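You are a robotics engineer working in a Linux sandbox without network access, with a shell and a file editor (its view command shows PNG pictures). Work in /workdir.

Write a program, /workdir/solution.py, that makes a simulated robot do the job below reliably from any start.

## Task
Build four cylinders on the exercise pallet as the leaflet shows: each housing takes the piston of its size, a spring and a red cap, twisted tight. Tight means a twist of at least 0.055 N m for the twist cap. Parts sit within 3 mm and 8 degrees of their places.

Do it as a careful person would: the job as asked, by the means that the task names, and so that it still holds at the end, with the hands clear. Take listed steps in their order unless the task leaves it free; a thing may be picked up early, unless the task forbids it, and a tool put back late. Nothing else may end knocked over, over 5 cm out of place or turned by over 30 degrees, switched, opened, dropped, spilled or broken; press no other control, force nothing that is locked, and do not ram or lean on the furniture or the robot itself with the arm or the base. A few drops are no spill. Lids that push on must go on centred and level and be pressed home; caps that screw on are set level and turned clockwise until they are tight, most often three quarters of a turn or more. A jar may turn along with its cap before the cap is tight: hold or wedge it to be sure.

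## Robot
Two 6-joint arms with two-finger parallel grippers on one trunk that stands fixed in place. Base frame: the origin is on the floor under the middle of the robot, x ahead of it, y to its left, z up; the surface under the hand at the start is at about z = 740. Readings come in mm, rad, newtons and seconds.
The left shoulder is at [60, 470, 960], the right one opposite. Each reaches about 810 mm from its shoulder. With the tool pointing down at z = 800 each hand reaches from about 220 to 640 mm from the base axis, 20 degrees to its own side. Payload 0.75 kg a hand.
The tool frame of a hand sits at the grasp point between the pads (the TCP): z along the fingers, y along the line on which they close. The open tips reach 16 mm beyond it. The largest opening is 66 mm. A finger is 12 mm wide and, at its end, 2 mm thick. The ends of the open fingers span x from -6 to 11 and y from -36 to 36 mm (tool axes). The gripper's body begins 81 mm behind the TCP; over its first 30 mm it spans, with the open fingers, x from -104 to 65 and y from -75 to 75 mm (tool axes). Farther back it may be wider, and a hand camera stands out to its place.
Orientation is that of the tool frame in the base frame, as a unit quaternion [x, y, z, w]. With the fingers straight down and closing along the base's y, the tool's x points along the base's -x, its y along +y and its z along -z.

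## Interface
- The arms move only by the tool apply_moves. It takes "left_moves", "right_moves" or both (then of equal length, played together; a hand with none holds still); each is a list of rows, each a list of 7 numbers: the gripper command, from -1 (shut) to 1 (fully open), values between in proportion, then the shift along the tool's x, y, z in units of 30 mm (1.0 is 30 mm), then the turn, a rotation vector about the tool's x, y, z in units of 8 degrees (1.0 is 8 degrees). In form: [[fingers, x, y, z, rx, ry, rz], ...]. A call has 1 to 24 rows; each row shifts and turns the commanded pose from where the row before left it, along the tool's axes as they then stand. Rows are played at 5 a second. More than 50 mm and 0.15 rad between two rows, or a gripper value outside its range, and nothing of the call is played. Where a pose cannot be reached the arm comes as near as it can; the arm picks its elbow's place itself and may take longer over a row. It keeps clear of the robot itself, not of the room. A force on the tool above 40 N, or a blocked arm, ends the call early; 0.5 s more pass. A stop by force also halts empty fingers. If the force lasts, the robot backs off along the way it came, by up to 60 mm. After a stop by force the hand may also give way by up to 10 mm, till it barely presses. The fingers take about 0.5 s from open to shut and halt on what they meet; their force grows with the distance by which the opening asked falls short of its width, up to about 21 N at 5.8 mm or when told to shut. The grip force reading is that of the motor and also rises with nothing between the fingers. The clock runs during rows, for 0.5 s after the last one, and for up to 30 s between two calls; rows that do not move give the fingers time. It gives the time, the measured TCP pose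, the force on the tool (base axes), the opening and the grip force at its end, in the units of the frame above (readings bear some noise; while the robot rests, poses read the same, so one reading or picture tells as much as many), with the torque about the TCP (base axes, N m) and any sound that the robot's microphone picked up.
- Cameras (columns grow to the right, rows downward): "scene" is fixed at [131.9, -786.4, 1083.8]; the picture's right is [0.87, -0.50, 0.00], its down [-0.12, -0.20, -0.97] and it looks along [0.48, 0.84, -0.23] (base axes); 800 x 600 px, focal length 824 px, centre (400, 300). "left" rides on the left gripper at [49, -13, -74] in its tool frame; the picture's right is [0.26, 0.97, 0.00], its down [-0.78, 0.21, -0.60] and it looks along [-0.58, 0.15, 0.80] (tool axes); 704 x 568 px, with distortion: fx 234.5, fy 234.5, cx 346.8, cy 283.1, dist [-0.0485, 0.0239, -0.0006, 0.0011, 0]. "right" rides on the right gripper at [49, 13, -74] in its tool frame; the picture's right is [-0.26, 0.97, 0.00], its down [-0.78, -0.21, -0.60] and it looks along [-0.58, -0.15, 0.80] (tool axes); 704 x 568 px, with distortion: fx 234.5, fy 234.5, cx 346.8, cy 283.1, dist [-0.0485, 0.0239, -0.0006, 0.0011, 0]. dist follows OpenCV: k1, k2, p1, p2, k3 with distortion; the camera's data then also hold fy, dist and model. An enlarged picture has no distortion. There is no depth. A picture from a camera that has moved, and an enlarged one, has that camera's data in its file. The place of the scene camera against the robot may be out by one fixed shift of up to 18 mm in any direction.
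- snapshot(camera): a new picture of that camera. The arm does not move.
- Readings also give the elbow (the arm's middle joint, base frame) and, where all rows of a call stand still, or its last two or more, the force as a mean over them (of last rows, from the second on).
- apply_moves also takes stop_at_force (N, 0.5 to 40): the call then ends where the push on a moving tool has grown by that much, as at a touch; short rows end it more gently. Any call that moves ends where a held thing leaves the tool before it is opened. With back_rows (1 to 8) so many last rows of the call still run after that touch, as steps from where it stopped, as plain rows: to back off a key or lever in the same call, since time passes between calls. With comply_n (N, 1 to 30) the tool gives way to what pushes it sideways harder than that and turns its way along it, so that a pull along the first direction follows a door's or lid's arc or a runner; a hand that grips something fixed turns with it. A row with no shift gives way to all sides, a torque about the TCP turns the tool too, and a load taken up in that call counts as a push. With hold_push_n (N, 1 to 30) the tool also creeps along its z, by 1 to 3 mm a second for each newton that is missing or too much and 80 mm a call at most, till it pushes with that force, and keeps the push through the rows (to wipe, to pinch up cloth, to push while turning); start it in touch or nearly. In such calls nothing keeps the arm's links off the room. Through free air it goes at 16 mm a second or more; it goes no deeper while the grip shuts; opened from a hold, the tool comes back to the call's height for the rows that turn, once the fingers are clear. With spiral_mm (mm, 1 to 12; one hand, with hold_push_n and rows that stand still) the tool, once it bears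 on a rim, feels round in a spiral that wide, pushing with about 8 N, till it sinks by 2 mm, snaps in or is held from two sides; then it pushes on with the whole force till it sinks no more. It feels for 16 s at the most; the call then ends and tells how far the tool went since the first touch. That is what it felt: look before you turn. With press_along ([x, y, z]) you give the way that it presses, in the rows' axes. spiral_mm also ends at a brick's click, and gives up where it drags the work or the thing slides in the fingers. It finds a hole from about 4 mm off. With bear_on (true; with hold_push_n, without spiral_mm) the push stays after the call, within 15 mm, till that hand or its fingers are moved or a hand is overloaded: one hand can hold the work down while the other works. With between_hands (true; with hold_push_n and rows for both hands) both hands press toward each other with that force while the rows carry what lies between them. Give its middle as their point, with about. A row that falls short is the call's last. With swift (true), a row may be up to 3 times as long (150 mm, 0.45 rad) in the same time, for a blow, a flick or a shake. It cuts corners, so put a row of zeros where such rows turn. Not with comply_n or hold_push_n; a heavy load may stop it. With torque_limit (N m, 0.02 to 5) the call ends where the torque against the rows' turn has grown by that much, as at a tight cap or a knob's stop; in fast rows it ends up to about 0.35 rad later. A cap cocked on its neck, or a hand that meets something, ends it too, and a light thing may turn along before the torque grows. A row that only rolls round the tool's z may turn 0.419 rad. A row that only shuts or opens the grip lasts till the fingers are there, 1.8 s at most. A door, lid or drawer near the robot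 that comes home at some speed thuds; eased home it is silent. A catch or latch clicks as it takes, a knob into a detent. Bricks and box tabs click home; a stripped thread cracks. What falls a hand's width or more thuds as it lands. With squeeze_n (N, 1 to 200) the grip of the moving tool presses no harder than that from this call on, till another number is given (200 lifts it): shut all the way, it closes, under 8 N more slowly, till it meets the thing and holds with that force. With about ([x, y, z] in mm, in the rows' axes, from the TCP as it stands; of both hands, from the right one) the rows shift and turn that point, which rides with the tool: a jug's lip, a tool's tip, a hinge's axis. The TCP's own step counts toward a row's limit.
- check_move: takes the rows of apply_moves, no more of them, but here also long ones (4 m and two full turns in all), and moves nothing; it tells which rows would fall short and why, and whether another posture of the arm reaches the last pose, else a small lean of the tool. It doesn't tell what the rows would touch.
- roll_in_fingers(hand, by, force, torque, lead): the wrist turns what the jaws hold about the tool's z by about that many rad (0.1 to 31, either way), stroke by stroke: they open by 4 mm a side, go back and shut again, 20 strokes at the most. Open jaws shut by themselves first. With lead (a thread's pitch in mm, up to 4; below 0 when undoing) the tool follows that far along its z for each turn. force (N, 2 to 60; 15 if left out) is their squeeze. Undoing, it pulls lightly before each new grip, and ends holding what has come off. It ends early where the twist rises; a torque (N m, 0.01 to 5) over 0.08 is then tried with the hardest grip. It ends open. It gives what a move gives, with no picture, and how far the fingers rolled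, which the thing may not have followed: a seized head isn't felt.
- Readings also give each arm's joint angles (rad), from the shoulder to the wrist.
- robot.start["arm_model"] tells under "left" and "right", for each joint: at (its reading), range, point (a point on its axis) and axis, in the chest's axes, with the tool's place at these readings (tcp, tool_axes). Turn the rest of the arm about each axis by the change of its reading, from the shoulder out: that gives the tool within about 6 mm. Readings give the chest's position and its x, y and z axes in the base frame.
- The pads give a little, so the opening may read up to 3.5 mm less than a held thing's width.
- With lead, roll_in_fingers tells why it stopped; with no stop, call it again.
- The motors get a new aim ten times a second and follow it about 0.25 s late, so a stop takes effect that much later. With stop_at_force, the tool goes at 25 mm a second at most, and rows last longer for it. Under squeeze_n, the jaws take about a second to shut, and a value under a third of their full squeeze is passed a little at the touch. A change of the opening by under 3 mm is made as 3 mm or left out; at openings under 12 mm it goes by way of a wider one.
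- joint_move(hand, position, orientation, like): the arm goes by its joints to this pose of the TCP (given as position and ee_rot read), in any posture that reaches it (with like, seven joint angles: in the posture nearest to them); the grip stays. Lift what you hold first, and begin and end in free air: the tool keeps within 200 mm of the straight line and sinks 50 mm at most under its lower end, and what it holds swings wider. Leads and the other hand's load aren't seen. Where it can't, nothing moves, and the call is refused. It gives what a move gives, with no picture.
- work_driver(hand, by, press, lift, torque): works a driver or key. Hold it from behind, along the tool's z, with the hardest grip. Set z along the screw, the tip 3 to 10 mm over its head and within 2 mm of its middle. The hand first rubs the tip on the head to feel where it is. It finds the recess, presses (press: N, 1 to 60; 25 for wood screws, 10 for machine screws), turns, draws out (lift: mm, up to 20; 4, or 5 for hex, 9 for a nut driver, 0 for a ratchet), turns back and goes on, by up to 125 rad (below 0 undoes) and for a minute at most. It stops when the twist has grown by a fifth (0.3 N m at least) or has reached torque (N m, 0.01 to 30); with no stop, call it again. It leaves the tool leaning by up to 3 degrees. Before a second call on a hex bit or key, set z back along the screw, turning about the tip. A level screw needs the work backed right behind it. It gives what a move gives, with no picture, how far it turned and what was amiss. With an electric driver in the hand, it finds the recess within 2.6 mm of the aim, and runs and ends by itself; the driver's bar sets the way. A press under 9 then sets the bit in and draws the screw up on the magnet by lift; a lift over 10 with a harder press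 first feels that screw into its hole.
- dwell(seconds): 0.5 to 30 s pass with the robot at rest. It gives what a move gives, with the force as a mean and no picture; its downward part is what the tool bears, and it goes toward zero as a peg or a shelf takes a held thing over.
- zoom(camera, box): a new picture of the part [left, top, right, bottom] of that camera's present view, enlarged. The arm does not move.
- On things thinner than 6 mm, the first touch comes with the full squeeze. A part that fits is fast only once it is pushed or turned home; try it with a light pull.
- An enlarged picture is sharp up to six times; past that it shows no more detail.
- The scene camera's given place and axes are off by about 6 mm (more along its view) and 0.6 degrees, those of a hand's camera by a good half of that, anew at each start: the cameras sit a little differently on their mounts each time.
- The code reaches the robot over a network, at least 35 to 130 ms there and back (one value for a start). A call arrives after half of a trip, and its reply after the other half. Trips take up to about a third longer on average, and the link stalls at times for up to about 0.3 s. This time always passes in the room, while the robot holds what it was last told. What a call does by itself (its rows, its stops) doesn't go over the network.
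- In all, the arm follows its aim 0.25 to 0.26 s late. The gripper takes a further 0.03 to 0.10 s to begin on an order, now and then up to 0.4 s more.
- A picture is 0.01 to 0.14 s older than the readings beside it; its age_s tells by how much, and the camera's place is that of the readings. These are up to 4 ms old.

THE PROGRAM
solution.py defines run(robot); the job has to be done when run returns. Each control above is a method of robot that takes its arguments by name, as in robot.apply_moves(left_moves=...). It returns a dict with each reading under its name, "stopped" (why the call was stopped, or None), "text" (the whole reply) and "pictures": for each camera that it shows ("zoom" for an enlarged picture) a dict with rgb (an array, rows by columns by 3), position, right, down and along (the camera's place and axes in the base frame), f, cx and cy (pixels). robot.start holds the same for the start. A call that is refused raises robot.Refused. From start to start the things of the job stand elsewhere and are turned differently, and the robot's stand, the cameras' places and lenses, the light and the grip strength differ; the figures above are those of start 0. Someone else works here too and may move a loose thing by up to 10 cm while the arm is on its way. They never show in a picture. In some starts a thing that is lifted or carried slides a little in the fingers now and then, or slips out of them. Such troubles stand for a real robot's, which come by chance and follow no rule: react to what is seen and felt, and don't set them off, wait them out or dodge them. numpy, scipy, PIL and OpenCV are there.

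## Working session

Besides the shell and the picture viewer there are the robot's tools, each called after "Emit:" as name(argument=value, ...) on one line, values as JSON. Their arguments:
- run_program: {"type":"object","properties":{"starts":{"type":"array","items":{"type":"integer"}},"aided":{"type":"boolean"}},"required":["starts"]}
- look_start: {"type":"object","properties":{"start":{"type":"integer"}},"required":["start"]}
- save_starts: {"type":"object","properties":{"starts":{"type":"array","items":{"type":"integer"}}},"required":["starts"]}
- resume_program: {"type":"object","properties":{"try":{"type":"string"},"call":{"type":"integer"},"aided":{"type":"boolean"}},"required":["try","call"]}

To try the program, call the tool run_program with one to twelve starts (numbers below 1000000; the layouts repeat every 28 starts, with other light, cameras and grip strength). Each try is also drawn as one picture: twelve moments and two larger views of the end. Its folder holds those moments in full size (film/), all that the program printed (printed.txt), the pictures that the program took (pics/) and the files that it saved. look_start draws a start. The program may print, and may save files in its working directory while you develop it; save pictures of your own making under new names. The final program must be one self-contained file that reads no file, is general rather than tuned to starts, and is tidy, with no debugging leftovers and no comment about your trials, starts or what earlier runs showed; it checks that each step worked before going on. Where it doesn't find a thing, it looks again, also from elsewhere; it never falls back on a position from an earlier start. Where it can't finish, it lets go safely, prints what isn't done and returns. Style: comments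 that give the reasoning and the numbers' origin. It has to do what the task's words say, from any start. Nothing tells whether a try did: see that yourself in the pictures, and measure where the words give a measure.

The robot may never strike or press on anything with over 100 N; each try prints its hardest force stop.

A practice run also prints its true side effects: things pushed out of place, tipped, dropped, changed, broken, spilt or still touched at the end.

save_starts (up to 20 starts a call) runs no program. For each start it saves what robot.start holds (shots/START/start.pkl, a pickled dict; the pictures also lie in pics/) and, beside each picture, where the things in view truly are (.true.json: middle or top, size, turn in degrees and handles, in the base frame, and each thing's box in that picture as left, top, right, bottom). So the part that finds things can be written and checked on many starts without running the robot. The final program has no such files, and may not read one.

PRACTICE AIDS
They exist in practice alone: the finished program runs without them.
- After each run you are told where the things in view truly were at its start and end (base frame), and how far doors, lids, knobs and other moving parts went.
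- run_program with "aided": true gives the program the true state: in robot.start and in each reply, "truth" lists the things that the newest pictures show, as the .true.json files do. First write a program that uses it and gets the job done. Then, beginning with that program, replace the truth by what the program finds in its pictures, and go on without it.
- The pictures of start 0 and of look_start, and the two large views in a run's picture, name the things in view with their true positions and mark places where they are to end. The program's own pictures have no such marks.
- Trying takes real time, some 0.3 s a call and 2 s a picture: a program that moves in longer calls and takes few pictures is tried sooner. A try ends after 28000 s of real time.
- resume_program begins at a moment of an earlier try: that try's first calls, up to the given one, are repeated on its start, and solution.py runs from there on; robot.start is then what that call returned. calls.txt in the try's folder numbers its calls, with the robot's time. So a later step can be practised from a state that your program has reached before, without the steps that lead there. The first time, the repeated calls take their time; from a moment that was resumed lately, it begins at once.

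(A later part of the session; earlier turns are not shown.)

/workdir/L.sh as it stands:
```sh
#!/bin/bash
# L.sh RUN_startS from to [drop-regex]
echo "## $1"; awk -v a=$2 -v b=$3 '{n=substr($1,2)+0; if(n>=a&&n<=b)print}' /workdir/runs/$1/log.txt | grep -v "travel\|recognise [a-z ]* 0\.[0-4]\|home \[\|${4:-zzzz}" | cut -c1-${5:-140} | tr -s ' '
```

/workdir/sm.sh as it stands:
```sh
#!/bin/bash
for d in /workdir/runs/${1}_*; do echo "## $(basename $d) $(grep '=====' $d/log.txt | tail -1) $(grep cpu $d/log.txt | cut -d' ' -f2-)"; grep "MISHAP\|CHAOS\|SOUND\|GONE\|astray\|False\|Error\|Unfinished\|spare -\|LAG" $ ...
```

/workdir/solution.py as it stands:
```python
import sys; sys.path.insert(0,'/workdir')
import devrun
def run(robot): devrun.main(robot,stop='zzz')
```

Emit:
run_program(starts=[448,449,450,451,452,453,454,457,462,464,471,472])

```text
start 448: the program ran to its end; ended at 1125 s after 736 calls; force stops 0; side effects: none; picture: runs/082_start448/film.png
truly, at the start (base frame, mm): narrow housing middle [678.0, 380.0, 757.0], turned -113.0 degrees; narrow piston middle [486.0, 362.0, 760.0], turned -126.0 degrees; piston spring middle [691.0, -351.0, 747.0], turned -92.0 degrees; wide housing middle [556.0, 338.0, 760.0], turned -47.0 degrees; wide piston middle [480.0, 419.0, 760.0], turned 178.0 degrees; piston spring middle [562.0, -361.0, 756.0], turned 169.0 degrees; wide housing middle [634.0, 450.0, 758.0], turned -96.0 degrees; wide piston middle [469.0, 323.0, 760.0], turned 77.0 degrees; piston spring middle [407.0, -256.0, 748.0], turned -173.0 degrees; wide housing middle [525.0, 189.0, 760.0], turned -11.0 degrees; wide piston middle [656.0, 317.0, 760.0], turned -78.0 degrees; piston spring middle [513.0, -225.0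, 756.0], turned 100.0 degrees; twist cap middle [611.0, -140.0, 762.0], turned -89.0 degrees; twist cap middle [611.0, -210.0, 762.0], turned -64.0 degrees; twist cap middle [612.0, -279.0, 762.0], turned -39.0 degrees; twist cap middle [613.0, -349.0, 762.0], turned -14.0 degrees
truly, at the end (base frame, mm): narrow housing middle [577.0, 68.0, 801.0], turned -179.0 degrees; narrow piston middle [576.0, 68.0, 804.0], turned -30.0 degrees; wide housing middle [576.0, 1.0, 801.0], turned -139.0 degrees; wide housing middle [465.0, 0.0, 801.0], turned 145.0 degrees; wide piston middle [465.0, 0.0, 804.0], turned -123.0 degrees; twist cap middle [577.0, 68.0, 814.0], turned -95.0 degrees; twist cap middle [576.0, 1.0, 814.0], turned -42.0 degrees; twist cap middle [465.0, 0.0, 814.0], turned -21.0 degrees; hose plug middle [498.0, -422.0, 746.0], turned -90.0 degrees; hose plug middle [498.0, -458.0, 746.0], turned 90.0 degrees; hose plug middle [498.0, 492.0, 746.0], turned 90.0 degrees; housing board middle [565.0, 300.0, 744.0], turned -90.0 degrees; cap board middle [569.0, -246.0, 753.0], turned -90.0 degrees; hose plug middle [498.0, 528.0, 746.0], turned -90.0 degrees; hose plug middle [498.0, 557.0, 746.0], turned 90.0 degrees; air hose middle [601.0, -440.0, 743.0]
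Not sure: the far left cap is on, but was felt to take only 0.050 N m.
The far right cylinder is built; its cap took 0.142 N m.
The near left cylinder is built; its cap took 0.060 N m.
The near right cylinder is built; its cap took 0.098 N m.
DONE
calls 736 real 1532

start 449: the program ran to its end; ended at 1043 s after 684 calls; force stops 0; side effects: none; picture: runs/082_start449/film.png
truly, at the start (base frame, mm): narrow housing middle [635.0, 418.0, 760.0], turned 81.0 degrees; narrow piston middle [485.0, 358.0, 760.0], turned 154.0 degrees; piston spring middle [504.0, -177.0, 756.0], turned -130.0 degrees; wide housing middle [483.0, 230.0, 760.0], turned -176.0 degrees; wide piston middle [677.0, 251.0, 755.0], turned 124.0 degrees; piston spring middle [553.0, -329.0, 756.0], turned -79.0 degrees; wide housing middle [542.0, 342.0, 760.0], turned -61.0 degrees; wide piston middle [612.0, 284.0, 760.0], turned -90.0 degrees; piston spring middle [498.0, -277.0, 756.0], turned 136.0 degrees; wide housing middle [629.0, 190.0, 760.0], turned 35.0 degrees; piston spring middle [483.0, -233.0, 756.0], turned -29.0 degrees; twist cap middle [602.0, -132.0, 762.0], turned -88.0 degrees; twist cap middle [604.0, -201.0, 762.0], turned -63.0 degrees; twist cap middle [606.0, -271.0, 762.0], turned -38.0 degrees; twist cap middle [608.0, -340.0, 762.0], turned -13.0 degrees; exercise pallet middle [520.0, 35.0, 772.0], turned -90.0 degrees
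truly, at the end (base frame, mm): narrow housing middle [576.0, 68.0, 801.0], turned 22.0 degrees; narrow piston middle [576.0, 68.0, 804.0], turned -104.0 degrees; wide housing middle [576.0, 1.0, 801.0], turned -77.0 degrees; wide housing middle [465.0, 2.0, 801.0], turned -103.0 degrees; wide housing middle [465.0, 70.0, 801.0], turned 85.0 degrees; wide piston middle [465.0, 2.0, 804.0], turned 99.0 degrees; twist cap middle [576.0, 1.0, 814.0], turned -159.0 degrees; twist cap middle [576.0, 68.0, 814.0], turned -62.0 degrees; twist cap middle [465.0, 70.0, 814.0], turned -31.0 degrees; hose plug middle [498.0, -422.0, 746.0], turned -90.0 degrees; hose plug middle [498.0, -458.0, 746.0], turned 90.0 degrees; hose plug middle [498.0, -487.0, 746.0], turned -90.0 degrees; housing board middle [565.0, 300.0, 744.0], turned -90.0 degrees; hose plug middle [498.0, 492.0, 746.0], turned 90.0 degrees; cap board middle [563.0, -237.0, 753.0], turned -88.0 degrees; hose plug middle [498.0, 528.0, 746.0], turned -90.0 degrees
The far left cylinder is built; its cap took 0.100 N m.
The far right cylinder is built; its cap took 0.094 N m.
The near left cylinder is built; its cap took 0.128 N m.
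The near right cylinder is built; its cap took 0.106 N m.
DONE
calls 684 real 1478

start 450: the program ran to its end; ended at 1083 s after 704 calls; force stops 0; side effects: none; picture: runs/082_start450/film.png
truly, at the start (base frame, mm): narrow housing middle [467.0, 232.0, 760.0], turned -71.0 degrees; narrow piston middle [621.0, 329.0, 760.0], turned 71.0 degrees; piston spring middle [646.0, -358.0, 756.0], turned -17.0 degrees; wide housing middle [645.0, 200.0, 760.0], turned 97.0 degrees; wide piston middle [453.0, 423.0, 755.0], turned -127.0 degrees; piston spring middle [476.0, -188.0, 756.0], turned -70.0 degrees; wide housing middle [452.0, 307.0, 757.0], turned 48.0 degrees; wide piston middle [589.0, 133.0, 747.0], turned 16.0 degrees; piston spring middle [495.0, -289.0, 756.0], turned -100.0 degrees; wide housing middle [671.0, 272.0, 759.0], turned -4.0 degrees; wide piston middle [621.0, 276.0, 760.0], turned -168.0 degrees; piston spring middle [457.0, -351.0, 756.0], turned -36.0 degrees; twist cap middle [599.0, -134.0, 762.0], turned -91.0 degrees; twist cap middle [598.0, -204.0, 762.0], turned -66.0 degrees; twist cap middle [597.0, -274.0, 762.0], turned -41.0 degrees; twist cap middle [595.0, -343.0, 762.0], turned -16.0 degrees
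truly, at the end (base frame, mm): narrow housing middle [576.0, 68.0, 801.0], turned 46.0 degrees; narrow piston middle [576.0, 68.0, 804.0], turned 50.0 degrees; piston spring middle [466.0, 2.0, 804.0], turned 7.0 degrees; wide housing middle [576.0, 0.0, 801.0], turned 91.0 degrees; wide piston middle [465.0, 1.0, 804.0], turned 164.0 degrees; wide housing middle [466.0, 69.0, 801.0], turned 168.0 degrees; wide piston middle [577.0, 0.0, 804.0], turned -176.0 degrees; wide housing middle [465.0, 1.0, 801.0], turned -65.0 degrees; wide piston middle [466.0, 68.0, 804.0], turned 171.0 degrees; twist cap middle [576.0, 68.0, 814.0], turned -94.0 degrees; twist cap middle [576.0, 0.0, 814.0], turned -32.0 degrees; twist cap middle [466.0, 69.0, 814.0], turned -76.0 degrees; twist cap middle [465.0, 1.0, 814.0], turned -39.0 degrees; hose plug middle [498.0, -422.0, 746.0], turned -90.0 degrees; hose plug middle [498.0, -458.0, 746.0], turned 90.0 degrees; hose plug middle [498.0, -487.0, 746.0], turned -90.0 degrees
The far left cylinder is built; its cap took 0.143 N m.
The far right cylinder is built; its cap took 0.061 N m.
The near left cylinder is built; its cap took 0.150 N m.
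The near right cylinder is built; its cap took 0.173 N m.
DONE
calls 704 real 1464

start 451: the program ran to its end; ended at 1229 s after 768 calls; force stops 0; side effects: none; picture: runs/082_start451/film.png
truly, at the start (base frame, mm): narrow housing middle [456.0, 254.0, 758.0], turned 127.0 degrees; narrow piston middle [639.0, 257.0, 760.0], turned -17.0 degrees; piston spring middle [673.0, -90.0, 748.0], turned 0.0 degrees; wide housing middle [601.0, 170.0, 760.0], turned -77.0 degrees; wide piston middle [438.0, 315.0, 747.0], turned 39.0 degrees; piston spring middle [558.0, -171.0, 756.0], turned -122.0 degrees; wide housing middle [483.0, 424.0, 760.0], turned -31.0 degrees; wide piston middle [587.0, 469.0, 748.0], turned -35.0 degrees; piston spring middle [427.0, -280.0, 748.0], turned -157.0 degrees; wide housing middle [604.0, 324.0, 760.0], turned 118.0 degrees; wide piston middle [566.0, 253.0, 760.0], turned -173.0 degrees; piston spring middle [472.0, -233.0, 756.0], turned -53.0 degrees; twist cap middle [610.0, -126.0, 762.0], turned -90.0 degrees; twist cap middle [610.0, -195.0, 762.0], turned -65.0 degrees; twist cap middle [610.0, -265.0, 762.0], turned -40.0 degrees; twist cap middle [610.0, -335.0, 762.0], turned -15.0 degrees
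truly, at the end (base frame, mm): narrow housing middle [576.0, 68.0, 801.0], turned -114.0 degrees; narrow piston middle [577.0, 68.0, 804.0], turned -56.0 degrees; wide housing middle [575.0, 0.0, 801.0], turned -161.0 degrees; piston spring middle [577.0, 68.0, 804.0], turned -79.0 degrees; wide housing middle [465.0, 1.0, 801.0], turned -119.0 degrees; wide piston middle [466.0, 2.0, 804.0], turned 125.0 degrees; wide housing middle [466.0, 69.0, 801.0], turned 84.0 degrees; wide piston middle [466.0, 69.0, 804.0], turned 168.0 degrees; twist cap middle [576.0, 68.0, 814.0], turned -125.0 degrees; twist cap middle [575.0, 0.0, 814.0], turned 177.0 degrees; twist cap middle [466.0, 69.0, 814.0], turned -35.0 degrees; twist cap middle [465.0, 1.0, 814.0], turned -32.0 degrees; hose plug middle [498.0, -422.0, 746.0], turned -90.0 degrees; hose plug middle [498.0, -458.0, 746.0], turned 90.0 degrees; hose plug middle [498.0, -487.0, 746.0], turned -90.0 degrees; hose plug middle [499.0, 492.0, 746.0], turned 90.0 degrees
The far left cylinder is built; its cap took 0.137 N m.
Not sure: the far right cap is on, but was felt to take only 0.027 N m.
The near left cylinder is built; its cap took 0.135 N m.
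The near right cylinder is built; its cap took 0.155 N m.
DONE
calls 768 real 1719

start 452: the program ran to its end; ended at 1071 s after 712 calls; force stops 1, the hardest at 40 N; side effects: none; picture: runs/082_start452/film.png
truly, at the start (base frame, mm): narrow housing middle [455.0, 279.0, 758.0], turned 122.0 degrees; narrow piston middle [508.0, 368.0, 760.0], turned -172.0 degrees; piston spring middle [498.0, -116.0, 756.0], turned 151.0 degrees; wide housing middle [628.0, 250.0, 760.0], turned 34.0 degrees; wide piston middle [530.0, 221.0, 760.0], turned -94.0 degrees; piston spring middle [495.0, -155.0, 756.0], turned 178.0 degrees; wide housing middle [459.0, 399.0, 758.0], turned -102.0 degrees; wide piston middle [571.0, 471.0, 747.0], turned -4.0 degrees; piston spring middle [434.0, -257.0, 748.0], turned -125.0 degrees; wide housing middle [609.0, 361.0, 760.0], turned 136.0 degrees; wide piston middle [663.0, 329.0, 760.0], turned -113.0 degrees; piston spring middle [504.0, -228.0, 756.0], turned 165.0 degrees; twist cap middle [610.0, -126.0, 762.0], turned -90.0 degrees; twist cap middle [610.0, -195.0, 762.0], turned -65.0 degrees; twist cap middle [610.0, -265.0, 762.0], turned -40.0 degrees; twist cap middle [610.0, -334.0, 762.0], turned -15.0 degrees
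truly, at the end (base frame, mm): narrow housing middle [576.0, 68.0, 801.0], turned -123.0 degrees; narrow piston middle [576.0, 67.0, 804.0], turned 105.0 degrees; wide housing middle [577.0, 1.0, 801.0], turned -29.0 degrees; wide piston middle [577.0, 0.0, 804.0], turned 168.0 degrees; wide housing middle [465.0, 69.0, 801.0], turned -1.0 degrees; wide piston middle [466.0, 1.0, 804.0], turned -51.0 degrees; wide housing middle [465.0, 1.0, 801.0], turned 89.0 degrees; wide piston middle [465.0, 69.0, 804.0], turned -152.0 degrees; twist cap middle [576.0, 68.0, 814.0], turned -101.0 degrees; twist cap middle [577.0, 1.0, 814.0], turned -75.0 degrees; twist cap middle [465.0, 69.0, 814.0], turned -55.0 degrees; twist cap middle [465.0, 1.0, 814.0], turned -20.0 degrees; hose plug middle [498.0, -422.0, 746.0], turned -90.0 degrees; hose plug middle [498.0, -458.0, 746.0], turned 90.0 degrees; hose plug middle [498.0, -487.0, 746.0], turned -90.0 degrees; housing board middle [574.0, 304.0, 744.0], turned -92.0 degrees
The far left cylinder is built; its cap took 0.173 N m.
The far right cylinder is built; its cap took 0.112 N m.
The near left cylinder is built; its cap took 0.124 N m.
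The near right cylinder is built; its cap took 0.213 N m.
DONE
calls 712 real 1478

start 453: the program ran to its end; ended at 1067 s after 678 calls; force stops 0; side effects: none; picture: runs/082_start453/film.png
truly, at the start (base frame, mm): narrow housing middle [472.0, 412.0, 760.0], turned -54.0 degrees; narrow piston middle [663.0, 258.0, 760.0], turned -127.0 degrees; piston spring middle [483.0, -118.0, 756.0], turned -39.0 degrees; wide housing middle [555.0, 312.0, 760.0], turned -9.0 degrees; wide piston middle [506.0, 475.0, 760.0], turned 77.0 degrees; piston spring middle [559.0, -175.0, 756.0], turned 170.0 degrees; wide housing middle [638.0, 211.0, 760.0], turned 100.0 degrees; wide piston middle [508.0, 241.0, 760.0], turned -144.0 degrees; piston spring middle [479.0, -279.0, 756.0], turned 90.0 degrees; wide housing middle [472.0, 323.0, 760.0], turned -27.0 degrees; wide piston middle [548.0, 519.0, 747.0], turned 0.0 degrees; piston spring middle [519.0, -173.0, 756.0], turned 70.0 degrees; twist cap middle [614.0, -79.0, 762.0], turned -94.0 degrees; twist cap middle [610.0, -148.0, 762.0], turned -69.0 degrees; twist cap middle [605.0, -218.0, 762.0], turned -44.0 degrees; twist cap middle [601.0, -287.0, 762.0], turned -19.0 degrees
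truly, at the end (base frame, mm): narrow housing middle [577.0, 118.0, 801.0], turned -127.0 degrees; narrow piston middle [577.0, 117.0, 804.0], turned -155.0 degrees; wide housing middle [576.0, 50.0, 801.0], turned -72.0 degrees; wide housing middle [465.0, 52.0, 801.0], turned 62.0 degrees; wide piston middle [577.0, 50.0, 804.0], turned 118.0 degrees; wide housing middle [465.0, 118.0, 801.0], turned -74.0 degrees; wide piston middle [465.0, 52.0, 804.0], turned -33.0 degrees; twist cap middle [577.0, 118.0, 814.0], turned -123.0 degrees; twist cap middle [576.0, 50.0, 814.0], turned -63.0 degrees; twist cap middle [465.0, 118.0, 814.0], turned 2.0 degrees; twist cap middle [465.0, 52.0, 814.0], turned -45.0 degrees; hose plug middle [498.0, -372.0, 746.0], turned -90.0 degrees; hose plug middle [498.0, -408.0, 746.0], turned 90.0 degrees; housing board middle [565.0, 350.0, 744.0], turned -90.0 degrees; cap board middle [564.0, -179.0, 753.0], turned -94.0 degrees; air hose middle [601.0, -390.0, 743.0]
The far left cylinder is built; its cap took 0.101 N m.
The far right cylinder is built; its cap took 0.128 N m.
The near left cylinder is built; its cap took 0.165 N m.
The near right cylinder is built; its cap took 0.153 N m.
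DONE
calls 678 real 1478

start 454: the program ran to its end; ended at 1215 s after 756 calls; force stops 0; side effects: none; picture: runs/082_start454/film.png
truly, at the start (base frame, mm): narrow housing middle [534.0, 274.0, 760.0], turned 76.0 degrees; narrow piston middle [458.0, 213.0, 746.0], turned -53.0 degrees; piston spring middle [666.0, -68.0, 747.0], turned -6.0 degrees; wide housing middle [549.0, 426.0, 760.0], turned 33.0 degrees; wide piston middle [456.0, 439.0, 755.0], turned -18.0 degrees; piston spring middle [663.0, -251.0, 756.0], turned 169.0 degrees; wide housing middle [632.0, 377.0, 760.0], turned 165.0 degrees; wide piston middle [597.0, 237.0, 760.0], turned 100.0 degrees; piston spring middle [442.0, -214.0, 747.0], turned 92.0 degrees; wide housing middle [640.0, 307.0, 760.0], turned -4.0 degrees; wide piston middle [483.0, 398.0, 760.0], turned 158.0 degrees; piston spring middle [448.0, -287.0, 747.0], turned 92.0 degrees; twist cap middle [610.0, -126.0, 762.0], turned -90.0 degrees; twist cap middle [610.0, -195.0, 762.0], turned -65.0 degrees; twist cap middle [610.0, -265.0, 762.0], turned -40.0 degrees; twist cap middle [610.0, -334.0, 762.0], turned -15.0 degrees
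truly, at the end (base frame, mm): narrow housing middle [576.0, 67.0, 801.0], turned 28.0 degrees; narrow piston middle [576.0, 67.0, 804.0], turned -76.0 degrees; wide housing middle [576.0, 1.0, 801.0], turned -120.0 degrees; wide piston middle [466.0, 1.0, 804.0], turned -113.0 degrees; piston spring middle [466.0, 1.0, 804.0], turned 178.0 degrees; wide housing middle [465.0, 1.0, 801.0], turned 126.0 degrees; wide housing middle [466.0, 69.0, 801.0], turned -45.0 degrees; twist cap middle [576.0, 67.0, 814.0], turned -138.0 degrees; twist cap middle [576.0, 1.0, 814.0], turned -132.0 degrees; twist cap middle [466.0, 69.0, 814.0], turned -80.0 degrees; twist cap middle [465.0, 1.0, 814.0], turned -40.0 degrees; hose plug middle [498.0, -422.0, 746.0], turned -90.0 degrees; hose plug middle [498.0, -458.0, 746.0], turned 90.0 degrees; hose plug middle [498.0, 492.0, 746.0], turned 90.0 degrees; housing board middle [574.0, 319.0, 744.0], turned -88.0 degrees; cap board middle [568.0, -228.0, 753.0], turned -89.0 degrees
The far left cylinder is built; its cap took 0.153 N m.
The far right cylinder is built; its cap took 0.160 N m.
The near left cylinder is built; its cap took 0.132 N m.
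The near right cylinder is built; its cap took 0.164 N m.
DONE
calls 756 real 1615

start 457: the program ran to its end; ended at 1064 s after 713 calls; force stops 0; side effects: none; picture: runs/082_start457/film.png
truly, at the start (base frame, mm): narrow housing middle [586.0, 373.0, 760.0], turned 52.0 degrees; narrow piston middle [487.0, 235.0, 760.0], turned 50.0 degrees; piston spring middle [524.0, -181.0, 756.0], turned 20.0 degrees; wide housing middle [484.0, 331.0, 760.0], turned -166.0 degrees; wide piston middle [604.0, 178.0, 760.0], turned -130.0 degrees; piston spring middle [665.0, -371.0, 756.0], turned 16.0 degrees; wide housing middle [671.0, 418.0, 759.0], turned -155.0 degrees; wide piston middle [432.0, 404.0, 747.0], turned -142.0 degrees; piston spring middle [509.0, -257.0, 756.0], turned -159.0 degrees; wide housing middle [585.0, 238.0, 760.0], turned 154.0 degrees; wide piston middle [525.0, 195.0, 760.0], turned -90.0 degrees; piston spring middle [443.0, -241.0, 748.0], turned -64.0 degrees; twist cap middle [626.0, -135.0, 762.0], turned -92.0 degrees; twist cap middle [623.0, -205.0, 762.0], turned -67.0 degrees; twist cap middle [620.0, -274.0, 762.0], turned -42.0 degrees; twist cap middle [618.0, -344.0, 762.0], turned -17.0 degrees
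truly, at the end (base frame, mm): narrow housing middle [576.0, 68.0, 801.0], turned -20.0 degrees; narrow piston middle [577.0, 68.0, 804.0], turned 83.0 degrees; wide housing middle [576.0, 1.0, 801.0], turned -68.0 degrees; wide piston middle [466.0, 69.0, 804.0], turned -151.0 degrees; wide housing middle [465.0, 1.0, 801.0], turned 142.0 degrees; wide piston middle [465.0, 2.0, 804.0], turned 14.0 degrees; wide housing middle [466.0, 69.0, 801.0], turned 132.0 degrees; wide piston middle [577.0, 1.0, 804.0], turned -172.0 degrees; twist cap middle [576.0, 68.0, 814.0], turned -130.0 degrees; twist cap middle [576.0, 1.0, 814.0], turned -68.0 degrees; twist cap middle [466.0, 69.0, 814.0], turned -39.0 degrees; twist cap middle [465.0, 1.0, 814.0], turned -39.0 degrees; hose plug middle [498.0, -422.0, 746.0], turned -90.0 degrees; hose plug middle [498.0, -458.0, 746.0], turned 90.0 degrees; hose plug middle [498.0, 492.0, 746.0], turned 90.0 degrees; housing board middle [565.0, 300.0, 744.0], turned -90.0 degrees
The far left cylinder is built; its cap took 0.128 N m.
The far right cylinder is built; its cap took 0.109 N m.
The near left cylinder is built; its cap took 0.106 N m.
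The near right cylinder is built; its cap took 0.202 N m.
DONE
calls 713 real 1589

start 462: the program ran to its end; ended at 484 s after 206 calls; force stops 0; side effects: cy housing is still touched; picture: runs/082_start462/film.png
truly, at the start (base frame, mm): narrow housing middle [454.0, 283.0, 758.0], turned -128.0 degrees; narrow piston middle [479.0, 352.0, 760.0], turned -155.0 degrees; piston spring middle [536.0, -167.0, 756.0], turned 127.0 degrees; wide housing middle [481.0, 410.0, 760.0], turned -139.0 degrees; wide piston middle [699.0, 332.0, 747.0], turned -109.0 degrees; piston spring middle [656.0, -375.0, 756.0], turned 88.0 degrees; wide housing middle [558.0, 407.0, 760.0], turned -28.0 degrees; wide piston middle [611.0, 212.0, 760.0], turned -62.0 degrees; piston spring middle [492.0, -227.0, 756.0], turned 18.0 degrees; wide housing middle [606.0, 307.0, 760.0], turned 104.0 degrees; wide piston middle [641.0, 422.0, 760.0], turned -168.0 degrees; piston spring middle [462.0, -308.0, 756.0], turned -162.0 degrees; twist cap middle [606.0, -144.0, 762.0], turned -90.0 degrees; twist cap middle [606.0, -213.0, 762.0], turned -65.0 degrees; twist cap middle [606.0, -283.0, 762.0], turned -40.0 degrees; twist cap middle [606.0, -352.0, 762.0], turned -15.0 degrees
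truly, at the end (base frame, mm): narrow housing middle [573.0, 70.0, 808.0], turned 43.0 degrees; narrow piston middle [498.0, 297.0, 760.0], turned -156.0 degrees; piston spring middle [536.0, -167.0, 756.0], turned 127.0 degrees; wide housing middle [481.0, 410.0, 760.0], turned -139.0 degrees; piston spring middle [656.0, -375.0, 756.0], turned 88.0 degrees; wide housing middle [558.0, 407.0, 760.0], turned -28.0 degrees; wide piston middle [611.0, 212.0, 760.0], turned -62.0 degrees; piston spring middle [492.0, -227.0, 756.0], turned 18.0 degrees; wide housing middle [606.0, 307.0, 760.0], turned 104.0 degrees; wide piston middle [641.0, 422.0, 760.0], turned -168.0 degrees; piston spring middle [462.0, -308.0, 756.0], turned -162.0 degrees; twist cap middle [606.0, -144.0, 762.0], turned -90.0 degrees; twist cap middle [606.0, -213.0, 762.0], turned -65.0 degrees; twist cap middle [606.0, -283.0, 762.0], turned -40.0 degrees; twist cap middle [606.0, -352.0, 762.0], turned -15.0 degrees; exercise pallet middle [520.0, 35.0, 772.0], turned -90.0 degrees
stop
calls 206 real 736

start 464: the program ran to its end; ended at 1185 s after 731 calls; force stops 0; side effects: none; picture: runs/082_start464/film.png
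truly, at the start (base frame, mm): narrow housing middle [623.0, 308.0, 760.0], turned -153.0 degrees; narrow piston middle [691.0, 430.0, 746.0], turned -102.0 degrees; piston spring middle [670.0, -266.0, 747.0], turned -90.0 degrees; wide housing middle [592.0, 227.0, 760.0], turned 88.0 degrees; wide piston middle [452.0, 282.0, 755.0], turned 106.0 degrees; piston spring middle [480.0, -181.0, 756.0], turned 141.0 degrees; wide housing middle [492.0, 412.0, 760.0], turned 49.0 degrees; wide piston middle [561.0, 338.0, 760.0], turned -104.0 degrees; piston spring middle [460.0, -317.0, 756.0], turned 16.0 degrees; wide housing middle [503.0, 215.0, 760.0], turned 161.0 degrees; wide piston middle [469.0, 321.0, 760.0], turned -169.0 degrees; piston spring middle [503.0, -304.0, 756.0], turned -39.0 degrees; twist cap middle [597.0, -126.0, 762.0], turned -90.0 degrees; twist cap middle [598.0, -196.0, 762.0], turned -65.0 degrees; twist cap middle [598.0, -265.0, 762.0], turned -40.0 degrees; twist cap middle [598.0, -335.0, 762.0], turned -15.0 degrees
truly, at the end (base frame, mm): narrow housing middle [575.0, 69.0, 801.0], turned 178.0 degrees; narrow piston middle [575.0, 69.0, 804.0], turned 119.0 degrees; wide housing middle [576.0, 1.0, 801.0], turned 11.0 degrees; wide housing middle [465.0, 2.0, 801.0], turned -23.0 degrees; wide piston middle [465.0, 3.0, 804.0], turned -159.0 degrees; wide housing middle [465.0, 70.0, 801.0], turned 109.0 degrees; wide piston middle [466.0, 71.0, 804.0], turned 132.0 degrees; twist cap middle [575.0, 69.0, 814.0], turned -123.0 degrees; twist cap middle [576.0, 1.0, 814.0], turned -73.0 degrees; twist cap middle [465.0, 70.0, 814.0], turned -53.0 degrees; twist cap middle [465.0, 2.0, 814.0], turned -16.0 degrees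; hose plug middle [498.0, -422.0, 746.0], turned -90.0 degrees; hose plug middle [498.0, -458.0, 746.0], turned 90.0 degrees; housing board middle [563.0, 301.0, 744.0], turned -87.0 degrees; hose plug middle [498.0, -487.0, 746.0], turned -90.0 degrees; hose plug middle [498.0, 492.0, 746.0], turned 90.0 degrees
The far left cylinder is built; its cap took 0.074 N m.
The far right cylinder is built; its cap took 0.071 N m.
The near left cylinder is built; its cap took 0.064 N m.
The near right cylinder is built; its cap took 0.119 N m.
DONE
calls 731 real 1665

start 471: the program ran to its end; ended at 1286 s after 840 calls; force stops 0; side effects: none; picture: runs/082_start471/film.png
truly, at the start (base frame, mm): narrow housing middle [546.0, 386.0, 760.0], turned -140.0 degrees; narrow piston middle [649.0, 131.0, 746.0], turned -35.0 degrees; piston spring middle [531.0, -138.0, 756.0], turned 134.0 degrees; wide housing middle [615.0, 407.0, 760.0], turned -127.0 degrees; wide piston middle [676.0, 330.0, 755.0], turned -132.0 degrees; piston spring middle [539.0, -245.0, 756.0], turned 10.0 degrees; wide housing middle [454.0, 367.0, 758.0], turned -90.0 degrees; wide piston middle [517.0, 186.0, 760.0], turned -85.0 degrees; piston spring middle [395.0, -330.0, 748.0], turned 47.0 degrees; wide housing middle [455.0, 434.0, 758.0], turned 70.0 degrees; wide piston middle [489.0, 292.0, 760.0], turned -169.0 degrees; piston spring middle [481.0, -216.0, 756.0], turned 107.0 degrees; twist cap middle [610.0, -126.0, 762.0], turned -90.0 degrees; twist cap middle [610.0, -195.0, 762.0], turned -65.0 degrees; twist cap middle [610.0, -265.0, 762.0], turned -40.0 degrees; twist cap middle [610.0, -335.0, 762.0], turned -15.0 degrees
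truly, at the end (base frame, mm): narrow housing middle [577.0, 68.0, 801.0], turned 142.0 degrees; narrow piston middle [577.0, 68.0, 804.0], turned -128.0 degrees; wide housing middle [576.0, 1.0, 801.0], turned 131.0 degrees; wide piston middle [465.0, 2.0, 804.0], turned 164.0 degrees; piston spring middle [466.0, 71.0, 804.0], turned 25.0 degrees; wide housing middle [465.0, 69.0, 801.0], turned 22.0 degrees; wide piston middle [577.0, 1.0, 804.0], turned -22.0 degrees; wide housing middle [465.0, 1.0, 801.0], turned 132.0 degrees; wide piston middle [466.0, 70.0, 804.0], turned 172.0 degrees; twist cap middle [577.0, 68.0, 814.0], turned -128.0 degrees; twist cap middle [576.0, 1.0, 814.0], turned -170.0 degrees; twist cap middle [465.0, 69.0, 814.0], turned -39.0 degrees; twist cap middle [465.0, 1.0, 814.0], turned -39.0 degrees; hose plug middle [498.0, -422.0, 746.0], turned -90.0 degrees; hose plug middle [498.0, -458.0, 746.0], turned 90.0 degrees; hose plug middle [498.0, 492.0, 746.0], turned 90.0 degrees
The far left cylinder is built; its cap took 0.146 N m.
The far right cylinder is built; its cap took 0.113 N m.
The near left cylinder is built; its cap took 0.156 N m.
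The near right cylinder is built; its cap took 0.178 N m.
DONE
calls 840 real 1872

start 472: the program ran to its end; ended at 1111 s after 722 calls; force stops 0; side effects: none; picture: runs/082_start472/film.png
truly, at the start (base frame, mm): narrow housing middle [660.0, 329.0, 760.0], turned -78.0 degrees; narrow piston middle [673.0, 159.0, 752.0], turned -110.0 degrees; piston spring middle [486.0, -155.0, 756.0], turned -53.0 degrees; wide housing middle [471.0, 448.0, 758.0], turned 98.0 degrees; wide piston middle [550.0, 271.0, 760.0], turned 82.0 degrees; piston spring middle [540.0, -152.0, 756.0], turned -46.0 degrees; wide housing middle [454.0, 325.0, 758.0], turned 128.0 degrees; wide piston middle [663.0, 421.0, 760.0], turned 104.0 degrees; piston spring middle [521.0, -234.0, 756.0], turned 147.0 degrees; wide housing middle [580.0, 431.0, 760.0], turned -102.0 degrees; wide piston middle [580.0, 195.0, 760.0], turned -14.0 degrees; piston spring middle [491.0, -298.0, 756.0], turned -110.0 degrees; twist cap middle [604.0, -129.0, 762.0], turned -88.0 degrees; twist cap middle [607.0, -199.0, 762.0], turned -63.0 degrees; twist cap middle [610.0, -268.0, 762.0], turned -38.0 degrees; twist cap middle [612.0, -338.0, 762.0], turned -13.0 degrees
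truly, at the end (base frame, mm): narrow housing middle [577.0, 68.0, 801.0], turned -115.0 degrees; narrow piston middle [577.0, 68.0, 804.0], turned 75.0 degrees; wide housing middle [576.0, 1.0, 801.0], turned -40.0 degrees; wide housing middle [465.0, 69.0, 801.0], turned -115.0 degrees; wide piston middle [466.0, 2.0, 804.0], turned 56.0 degrees; wide housing middle [465.0, 2.0, 801.0], turned -144.0 degrees; twist cap middle [577.0, 68.0, 814.0], turned -55.0 degrees; twist cap middle [576.0, 1.0, 814.0], turned -71.0 degrees; twist cap middle [465.0, 69.0, 814.0], turned -67.0 degrees; twist cap middle [465.0, 2.0, 814.0], turned -37.0 degrees; hose plug middle [498.0, -422.0, 746.0], turned -90.0 degrees; hose plug middle [498.0, -458.0, 746.0], turned 90.0 degrees; hose plug middle [498.0, 492.0, 746.0], turned 90.0 degrees; housing board middle [565.0, 300.0, 744.0], turned -90.0 degrees; cap board middle [566.0, -235.0, 753.0], turned -88.0 degrees; hose plug middle [498.0, -523.0, 746.0], turned 90.0 degrees
The far left cylinder is built; its cap took 0.102 N m.
The far right cylinder is built; its cap took 0.186 N m.
The near left cylinder is built; its cap took 0.089 N m.
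The near right cylinder is built; its cap took 0.098 N m.
DONE
calls 722 real 1561
```

```bash
cd /workdir && ./sm.sh 082 100 10 | grep -v "LAG\|recognise"; for d in runs/082_*; do sed -n '/last look/,$p' $d/log.txt | grep "seated" | awk '{printf "%s %s %s | ",$5,$6,$NF}'; echo; done
```

```text
## 082_start448 #735 ===== end t 1120 real 1529 cpu 139.19
#449   down [ 3.1 -0.5 26.9] spare -3.09 tilt [-8.1 -0. ]
#698   down [ 0.4 -0.3 24.8] spare -0.12 tilt [ 1.4 -0. ]
5.00 6|14.16 3|6.01 3|9.85 3|
## 082_start449 #683 ===== end t 1039 real 1475 cpu 157.07
#108 MISHAP stopped in row 6 (left hand): the held thing left the tool; the commanded pose is now th
#259 MISHAP the blue piston is not where it was
10.00 3|9.41 3|12.83 3|10.57 3|
## 082_start450 #703 ===== end t 1079 real 1461 cpu 143.55
14.28 3|6.11 3|14.99 3|17.26 3|
## 082_start451 #767 ===== end t 1224 real 1717 cpu 153.89
13.69 3|2.71 6|13.50 3|15.46 3|
## 082_start452 #711 ===== end t 1067 real 1476 cpu 152.07
#52 MISHAP stopped in row 1 (left hand): the force on the tool passed its limit at 40 N (the reading
#456   down [ 3.3  0.7 26.3] spare -2.52 tilt [-8.6  0.5]
17.32 3|11.20 3|12.39 3|21.28 3|
## 082_start453 #677 ===== end t 1063 real 1476 cpu 149.03
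#583   down [ 2.3  2.3 26.7] spare -0.81 tilt [1.8 0.2]
10.08 3|12.82 3|16.46 3|15.25 3|
## 082_start454 #755 ===== end t 1211 real 1612 cpu 160.23
15.33 3|16.01 3|13.16 3|16.45 3|
## 082_start457 #712 ===== end t 1060 real 1586 cpu 161.55
#48 MISHAP the silver housing is not where it was
#355   down [ 2.5  0.4 25.8] spare -1.70 tilt [-8.7 -0.2]
12.81 3|10.94 3|10.64 3|20.20 3|
## 082_start462 #35 ===== 0 far left t 65 real 88 cpu 155.05
#68 MISHAP the arm fell short
#74   GONE silver housing [433.4 101.4 760. ]
#85 MISHAP the arm fell short
#100 MISHAP the silver housing is not where it was

## 082_start464 #730 ===== end t 1181 real 1662 cpu 158.31
7.35 3|7.13 3|6.41 5|11.93 3|
## 082_start471 #839 ===== end t 1282 real 1869 cpu 213.20
#184 MISHAP the arm fell short
#422   down [ 1.9 -0.1 26.7] spare -2.88 tilt [-8.4  0.1]
14.60 3|11.27 4|15.64 3|17.84 3|
## 082_start472 #721 ===== end t 1107 real 1558 cpu 192.57
#58 MISHAP stopped in row 7 (left hand): the held thing left the tool; the commanded pose is now the
#196 MISHAP stopped in row 5 (left hand): the held thing left the tool; the commanded pose is now th
10.17 3|18.58 3|8.86 3|9.78 3|
True 0.83 0.12 | True 0.87 0.23 | True 0.87 0.39 | True 0.88 0.19 | 
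True 0.87 0.33 | True 0.83 0.06 | True 0.87 0.27 | True 0.84 0.18 | 
True 0.85 0.09 | True 0.86 0.06 | True 0.87 0.38 | True 0.87 0.26 | 
True 0.89 0.18 | True 0.87 0.12 | True 0.85 0.47 | True 0.88 0.22 | 
True 0.89 0.25 | True 0.85 0.20 | True 0.86 0.34 | True 0.89 0.29 | 
True 0.89 0.08 | True 0.89 0.17 | True 0.89 0.24 | True 0.87 0.27 | 
True 0.89 0.19 | True 0.87 0.12 | True 0.87 0.35 | True 0.89 0.15 | 
True 0.85 0.06 | True 0.87 0.28 | True 0.88 0.30 | True 0.89 0.21 | 

True 0.88 0.26 | True 0.88 0.01 | True 0.89 0.18 | True 0.89 0.06 | 
True 0.87 0.14 | True 0.89 0.16 | True 0.86 0.44 | True 0.89 0.26 | 
True 0.83 0.23 | True 0.88 0.14 | True 0.87 0.34 | True 0.89 0.21 | 
```

```bash
cd /workdir && ./L.sh 082_start462 36 125 "lower\|recognise [^s]" 125 | head -40; grep "twist" runs/082_start451/log.txt | sed -n 4,9p | cut -c1-110;  grep "twist" runs/082_start448/log.txt | sed -n 1,6p | cut -c1-110
```

```text
## 082_start462
#38 recognise silver housing 0.87 [460.9 277.5 759.1] tilt 170.75 low 743.59 out True
#39 grasp left cost 36.77 lean 42.00 pitch 145.64 way [ 0.6 -0.1 -1. ] span 40 open 56
#42 watch silver housing 0.85 moved [1.9 0.2 0.8] tilt 161.88 low 738.29
#42 grasp left cost 39.47 lean 42.00 pitch 155.89 way [ 0.6 -0.1 -1. ] span 40 open 56
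#44 watch silver housing 0.76 moved [-1.3 0.4 0.8] tilt 166.20 low 740.98
#47 watch silver housing 0.78 moved [ 0.6 0.1 -0.1] tilt 162.64 low 739.91
#48 shut miss [-1.7 -0.3 1.7] w 39.00
#52 held 0.66 slid [0.7 0.5 0.6] swung 2.76 pitch 158.70 w 39.00 y 1.38
#55 set down -0.21 tilt 97.55
#61 recognise silver housing 0.63 [357.6 34.6 763.6] tilt 88.73 low 743.49 out True
#62 recognise silver housing 0.66 [438.3 101.6 750. ] tilt 86.42 low 729.26 out True
#64 grasp left cost 4.99 lean 46.92 pitch 45.00 way [ 0.5 -0.4 -1. ] span 40 open 56
#66 watch silver housing 0.77 moved [ 2. 2.2 -0.4] tilt 90.45 low 739.48
#66 grasp left cost 3.35 lean 45.00 pitch 45.00 way [ 0.3 -0.2 -1. ] span 40 open 56
#68 MISHAP the arm fell short
#74 GONE silver housing [433.4 101.4 760. ]
#77 recognise silver housing 0.64 [358.1 33.8 760.4] tilt 90.43 low 740.42 out True
#78 recognise silver housing 0.67 [438.4 102.2 750.8] tilt 85.60 low 729.94 out True
#80 recognise silver housing 0.51 [450. 6.1 805.4] tilt 134.88 low 782.42 out False
#81 recognise silver housing 0.58 [424.1 22. 764.3] tilt 113.48 low 740.99 out False
#81 grasp left cost 5.89 lean 46.92 pitch 45.00 way [ 0.5 -0.4 -1. ] span 40 open 56
#83 watch silver housing 0.77 moved [ 2.5 2.1 -0.2] tilt 90.40 low 739.75
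#83 grasp left cost 8.35 lean 45.00 pitch 45.00 way [ 0.3 -0.2 -1. ] span 40 open 56
#85 MISHAP the arm fell short
#91 recognise silver housing 0.57 [436.5 104.8 758.2] tilt 99.10 low 736.43 out True
#92 recognise silver housing 0.54 [423.1 8.9 777.2] tilt 98.66 low 755.58 out True
#93 recognise silver housing 0.67 [461.3 72.2 802.1] tilt 142.83 low 780.11 out False
#97 recognise silver housing 0.57 [436.2 104.3 759.5] tilt 99.61 low 737.72 out True
#97 grasp left cost 10.62 lean 49.61 pitch 50.00 way [ 0.3 -0.1 -1. ] span 40 open 56
#100 watch silver housing 0.29 moved [ 8.4 11.8 8.1] tilt 112.21 low 746.71
#100 MISHAP the silver housing is not where it was
#106 recognise silver housing 0.58 [430.9 33.1 736.3] tilt 97.57 low 714.83 out False
#109 recognise silver housing 0.63 [358.2 34. 760.4] tilt 90.17 low 740.46 out True
#110 recognise silver housing 0.67 [437.9 102.3 751. ] tilt 85.38 low 730.04 out True
#110 grasp left cost 4.99 lean 46.92 pitch 45.00 way [ 0.5 -0.4 -1. ] span 40 open 56
#112 watch silver housing 0.77 moved [ 2. 1.9 -0.2] tilt 90.45 low 739.67
#112 grasp left cost 13.35 lean 45.00 pitch 45.00 way [ 0.3 -0.2 -1. ] span 40 open 56
#114 MISHAP the arm fell short
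#120 recognise silver housing 0.58 [436.5 104.8 758.8] tilt 99.33 low 736.99 out True
#596   twist right lean 45.00 rows 6 daz 0 F [ 2.4  1.4 24.3] [15.2]
#605   twist right lean 45.00 rows 6 daz 0 F [ 3.7  3.6 23.2] [15.2 14.6]
#617   twist right lean 45.00 rows 6 daz 0 F [ 3.5  2.8 23.4] [15.2 14.6 18.9]
#627   twist right lean 45.00 rows 6 daz 0 F [ 3.   1.9 22.9] [15.2 14.6 18.9 12.6]
#636   twist right lean 45.00 rows 6 daz 0 F [ 4.2  3.2 25.4] [15.2 14.6 18.9 12.6 14. ]
#645   twist right lean 45.00 rows 6 daz 0 F [ 4.5  1.8 21.6] [15.2 14.6 18.9 12.6 14.  17.3]
#520   twist left lean 30.00 rows 6 daz 0 F [ 3.6 -3.8 25.7] [12.7]
#529   twist left lean 30.00 rows 6 daz 0 F [ 3.9 -3.4 24.6] [12.7 12.4]
#538   twist left lean 30.00 rows 6 daz 0 F [-0.2 -0.9 25.3] [12.7 12.4 17.4]
#547   twist left lean 30.00 rows 6 daz 0 F [ 1.4 -2.1 27.5] [12.7 12.4 17.4 15.2]
#557   twist left lean 30.00 rows 6 daz 0 F [-5.   3.1 25.5] [12.7 12.4 17.4 15.2 15. ]
#566   twist left lean 30.00 rows 6 daz 0 F [ 0.9 -1.8 26.1] [12.7 12.4 17.4 15.2 15.  19.9]
```

```bash
cd /workdir && ./L.sh 082_start452 44 53 "lower\|recognise [^s]" 200 | head -12; grep "home \[" runs/082_start452/log.txt | head -6 | tr -s ' '| tr '\n' ' '; ./L.sh 082_start471 172 190 "lower\|recognise [^b]" 125 | head -14; grep "travel" runs/082_start471/log.txt | awk '{n=substr($1,2)+0; if(n>=175&&n<=186)print}' | tr -s ' ' ; grep "travel" runs/082_start462/log.txt | awk '{n=substr($1,2)+0; if(n>=55&&n<=86)print}' | tr -s ' '
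```

```text
## 082_start452
#44 watch silver housing 0.84 moved [ 0.1 -0.3 0.2] tilt 162.12 low 739.21
#51 watch silver housing 0.80 moved [ 1.3 -1.3 -1.4] tilt 164.89 low 738.60
#52 STOPPED stopped in row 1 (left hand): the force on the tool passed its limit at 40 N (the readings are from after the stop); the commanded pose is now the measured one
#52 MISHAP stopped in row 1 (left hand): the force on the tool passed its limit at 40 N (the readings are from after the stop); the commanded pose is now the measured one
#46 home [ 5.7 -1. 7.7] #47 home [3.2 0.6 4.5] #48 home [-15.2 -1.1 0.7] #49 home [-4.7 -0.3 0.5] #50 home [ 1.3 -1. 0.7] #65 home [-0.4 -0. 0.7] ## 082_start471
#174 set down 1.36 tilt 109.85
#179 recognise brass piston 0.69 [335.1 30. 746.3] tilt 100.08 low 739.94 out True
#179 grasp right cost 21.67 lean 30.08 pitch 70.00 way [ 0.1 0.6 -1. ] span 8.50 open 24.50
#183 watch brass piston 0.62 moved [-2.7 2.6 2. ] tilt 99.51 low 742.07
#184 MISHAP the arm fell short
#176 travel left [344.1 44.6 906.7] lift 0 rows 6 q [-1. 0.5 1.4 -0. 1.1 0. ]
#179 travel left [330. 329. 900.] lift 0 rows 13 q [-0.5 -0.1 2.1 -0. 1.1 -0.5]
#180 travel right [312.2 15. 784.7] lift 0 rows 30 q [ 1.2 0.6 1.7 -0.7 0.5 -1.9]
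#57 travel left [372.5 54. 901.9] lift 0 rows 22 q [-0.9 0.5 1.4 0.1 1.2 0. ]
#64 travel left [387.1 68.4 799.9] lift 0 rows 20 q [-0.6 0.8 1.3 -0.8 1.3 -0.7]
#66 travel left [326.3 10.8 799.1] lift 0.15 rows 40 q [-1.3 1. 0.9 0.8 1.6 1. ]
#71 travel left [439.4 117. 901.9] lift 0 rows 23 q [-0.8 0.5 1.4 0.1 1.2 0. ]
#74 travel left [369. 50. 901.9] lift 0 rows 5 q [-1. 0.5 1.3 0.1 1.2 0. ]
#81 travel left [387.4 68.1 799.9] lift 0 rows 20 q [-0.6 0.8 1.3 -0.8 1.3 -0.7]
#83 travel left [326.8 10.7 799.3] lift 0.15 rows 40 q [-1.3 1. 0.9 0.8 1.6 1. ]
```

```bash
cd /workdir && ls && wc -l src/*.py && cp sol_080.py solution.py && cat go.sh && ls -d 08* runs/08* 2>/dev/null | head -30
```

```text
L.sh
__pycache__
bench.py
bench2.py
build.py
cal.py
crop.py
dev.py
devrun.py
dv.py
e1.py
e2.py
e3.py
e4.py
e45.py
e47.py
e48.py
e72.py
e75.py
e77.py
e81.py
ed.py
ends.py
exp.py
final.py
go.sh
kin_t.py
lg.sh
lst.py
mk.py
montage.py
o0.txt
o1.txt
off.pkl
old
ov.py
pics
pm.py
runs
shots
sm.sh
sol_065.py
sol_073.py
sol_074.py
sol_080.py
solution.py
src
src_bak_044
src_bak_049
src_bak_050
src_bak_051
src_bak_054
src_bak_060
src_bak_062
src_bak_065
src_bak_066
src_bak_070
src_bak_073
src_bak_074
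src_bak_080
st.py
start0
t1.py
t10.py
t100.py
t101.py
t102.py
t103.py
t104.py
t105.py
t106.py
t107.py
t108.py
t109.py
t11.py
t110.py
t111.py
t112.py
t113.py
t114.py
t115.py
t12.py
t13.py
t14.py
t15.py
t16.py
t17.py
t18.py
t19.py
t2.py
t20.py
t21.py
t22.py
t3.py
t30.py
t31.py
t32.py
t33.py
t34.py
t35.py
t4.py
t40.py
t41.py
t44.py
t49.py
t5.py
t50.py
t6.py
t60.py
t61.py
t62.py
t63.py
t64.py
t65.py
t66.py
t67.py
t68.py
t7.py
t70.py
t71.pkl
t71.py
t72.py
t73.py
t74.py
t75.py
t76.py
t77.py
t78.py
t79.py
t8.py
t80.py
t81.py
t82.py
t83.py
t84.py
t85.py
t86.py
t87.py
t88.py
t89.py
t9.py
t90.py
t91.py
t92.py
t93.py
t94.py
t95.py
t96.py
t97.py
t98.py
t99.py
tw.py
tw2.py
tw3.py
unused.py
v
vis.py
vt.py
x1.py
x2.py
x3.py
   115 src/a_base.py
   310 src/b_vision.py
   159 src/c_parts.py
   280 src/d_arm.py
    66 src/e_room.py
   157 src/f_finding.py
   133 src/g_calibration.py
   213 src/h_planning.py
   546 src/i_job.py
  1979 total
#!/bin/bash
# go.sh [resume-run ck] stop
if [ $# -ge 3 ]; then R="resume='$1/ck_$2.pkl',"; grep "===== ${2//_/ }" runs/$1/log.txt; S=$3; else R=""; S=$1; fi
printf "import sys; sys.path.insert(0,'/workdir')\nimport devrun\ndef run(robot): devrun.main(robot,${R}stop='$S')\n" > /workdir/solution.py
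cd /workdir; python3 -c "import devrun"
runs/080_start430
runs/080_start431
runs/080_start432
runs/080_start433
runs/080_start435
runs/080_start437
runs/080_start438
runs/080_start439
runs/080_start440
runs/080_start443
runs/080_start446
runs/080_start447
runs/081_start413
runs/082_start448
runs/082_start449
runs/082_start450
runs/082_start451
runs/082_start452
runs/082_start453
runs/082_start454
runs/082_start457
runs/082_start462
runs/082_start464
runs/082_start471
runs/082_start472
```

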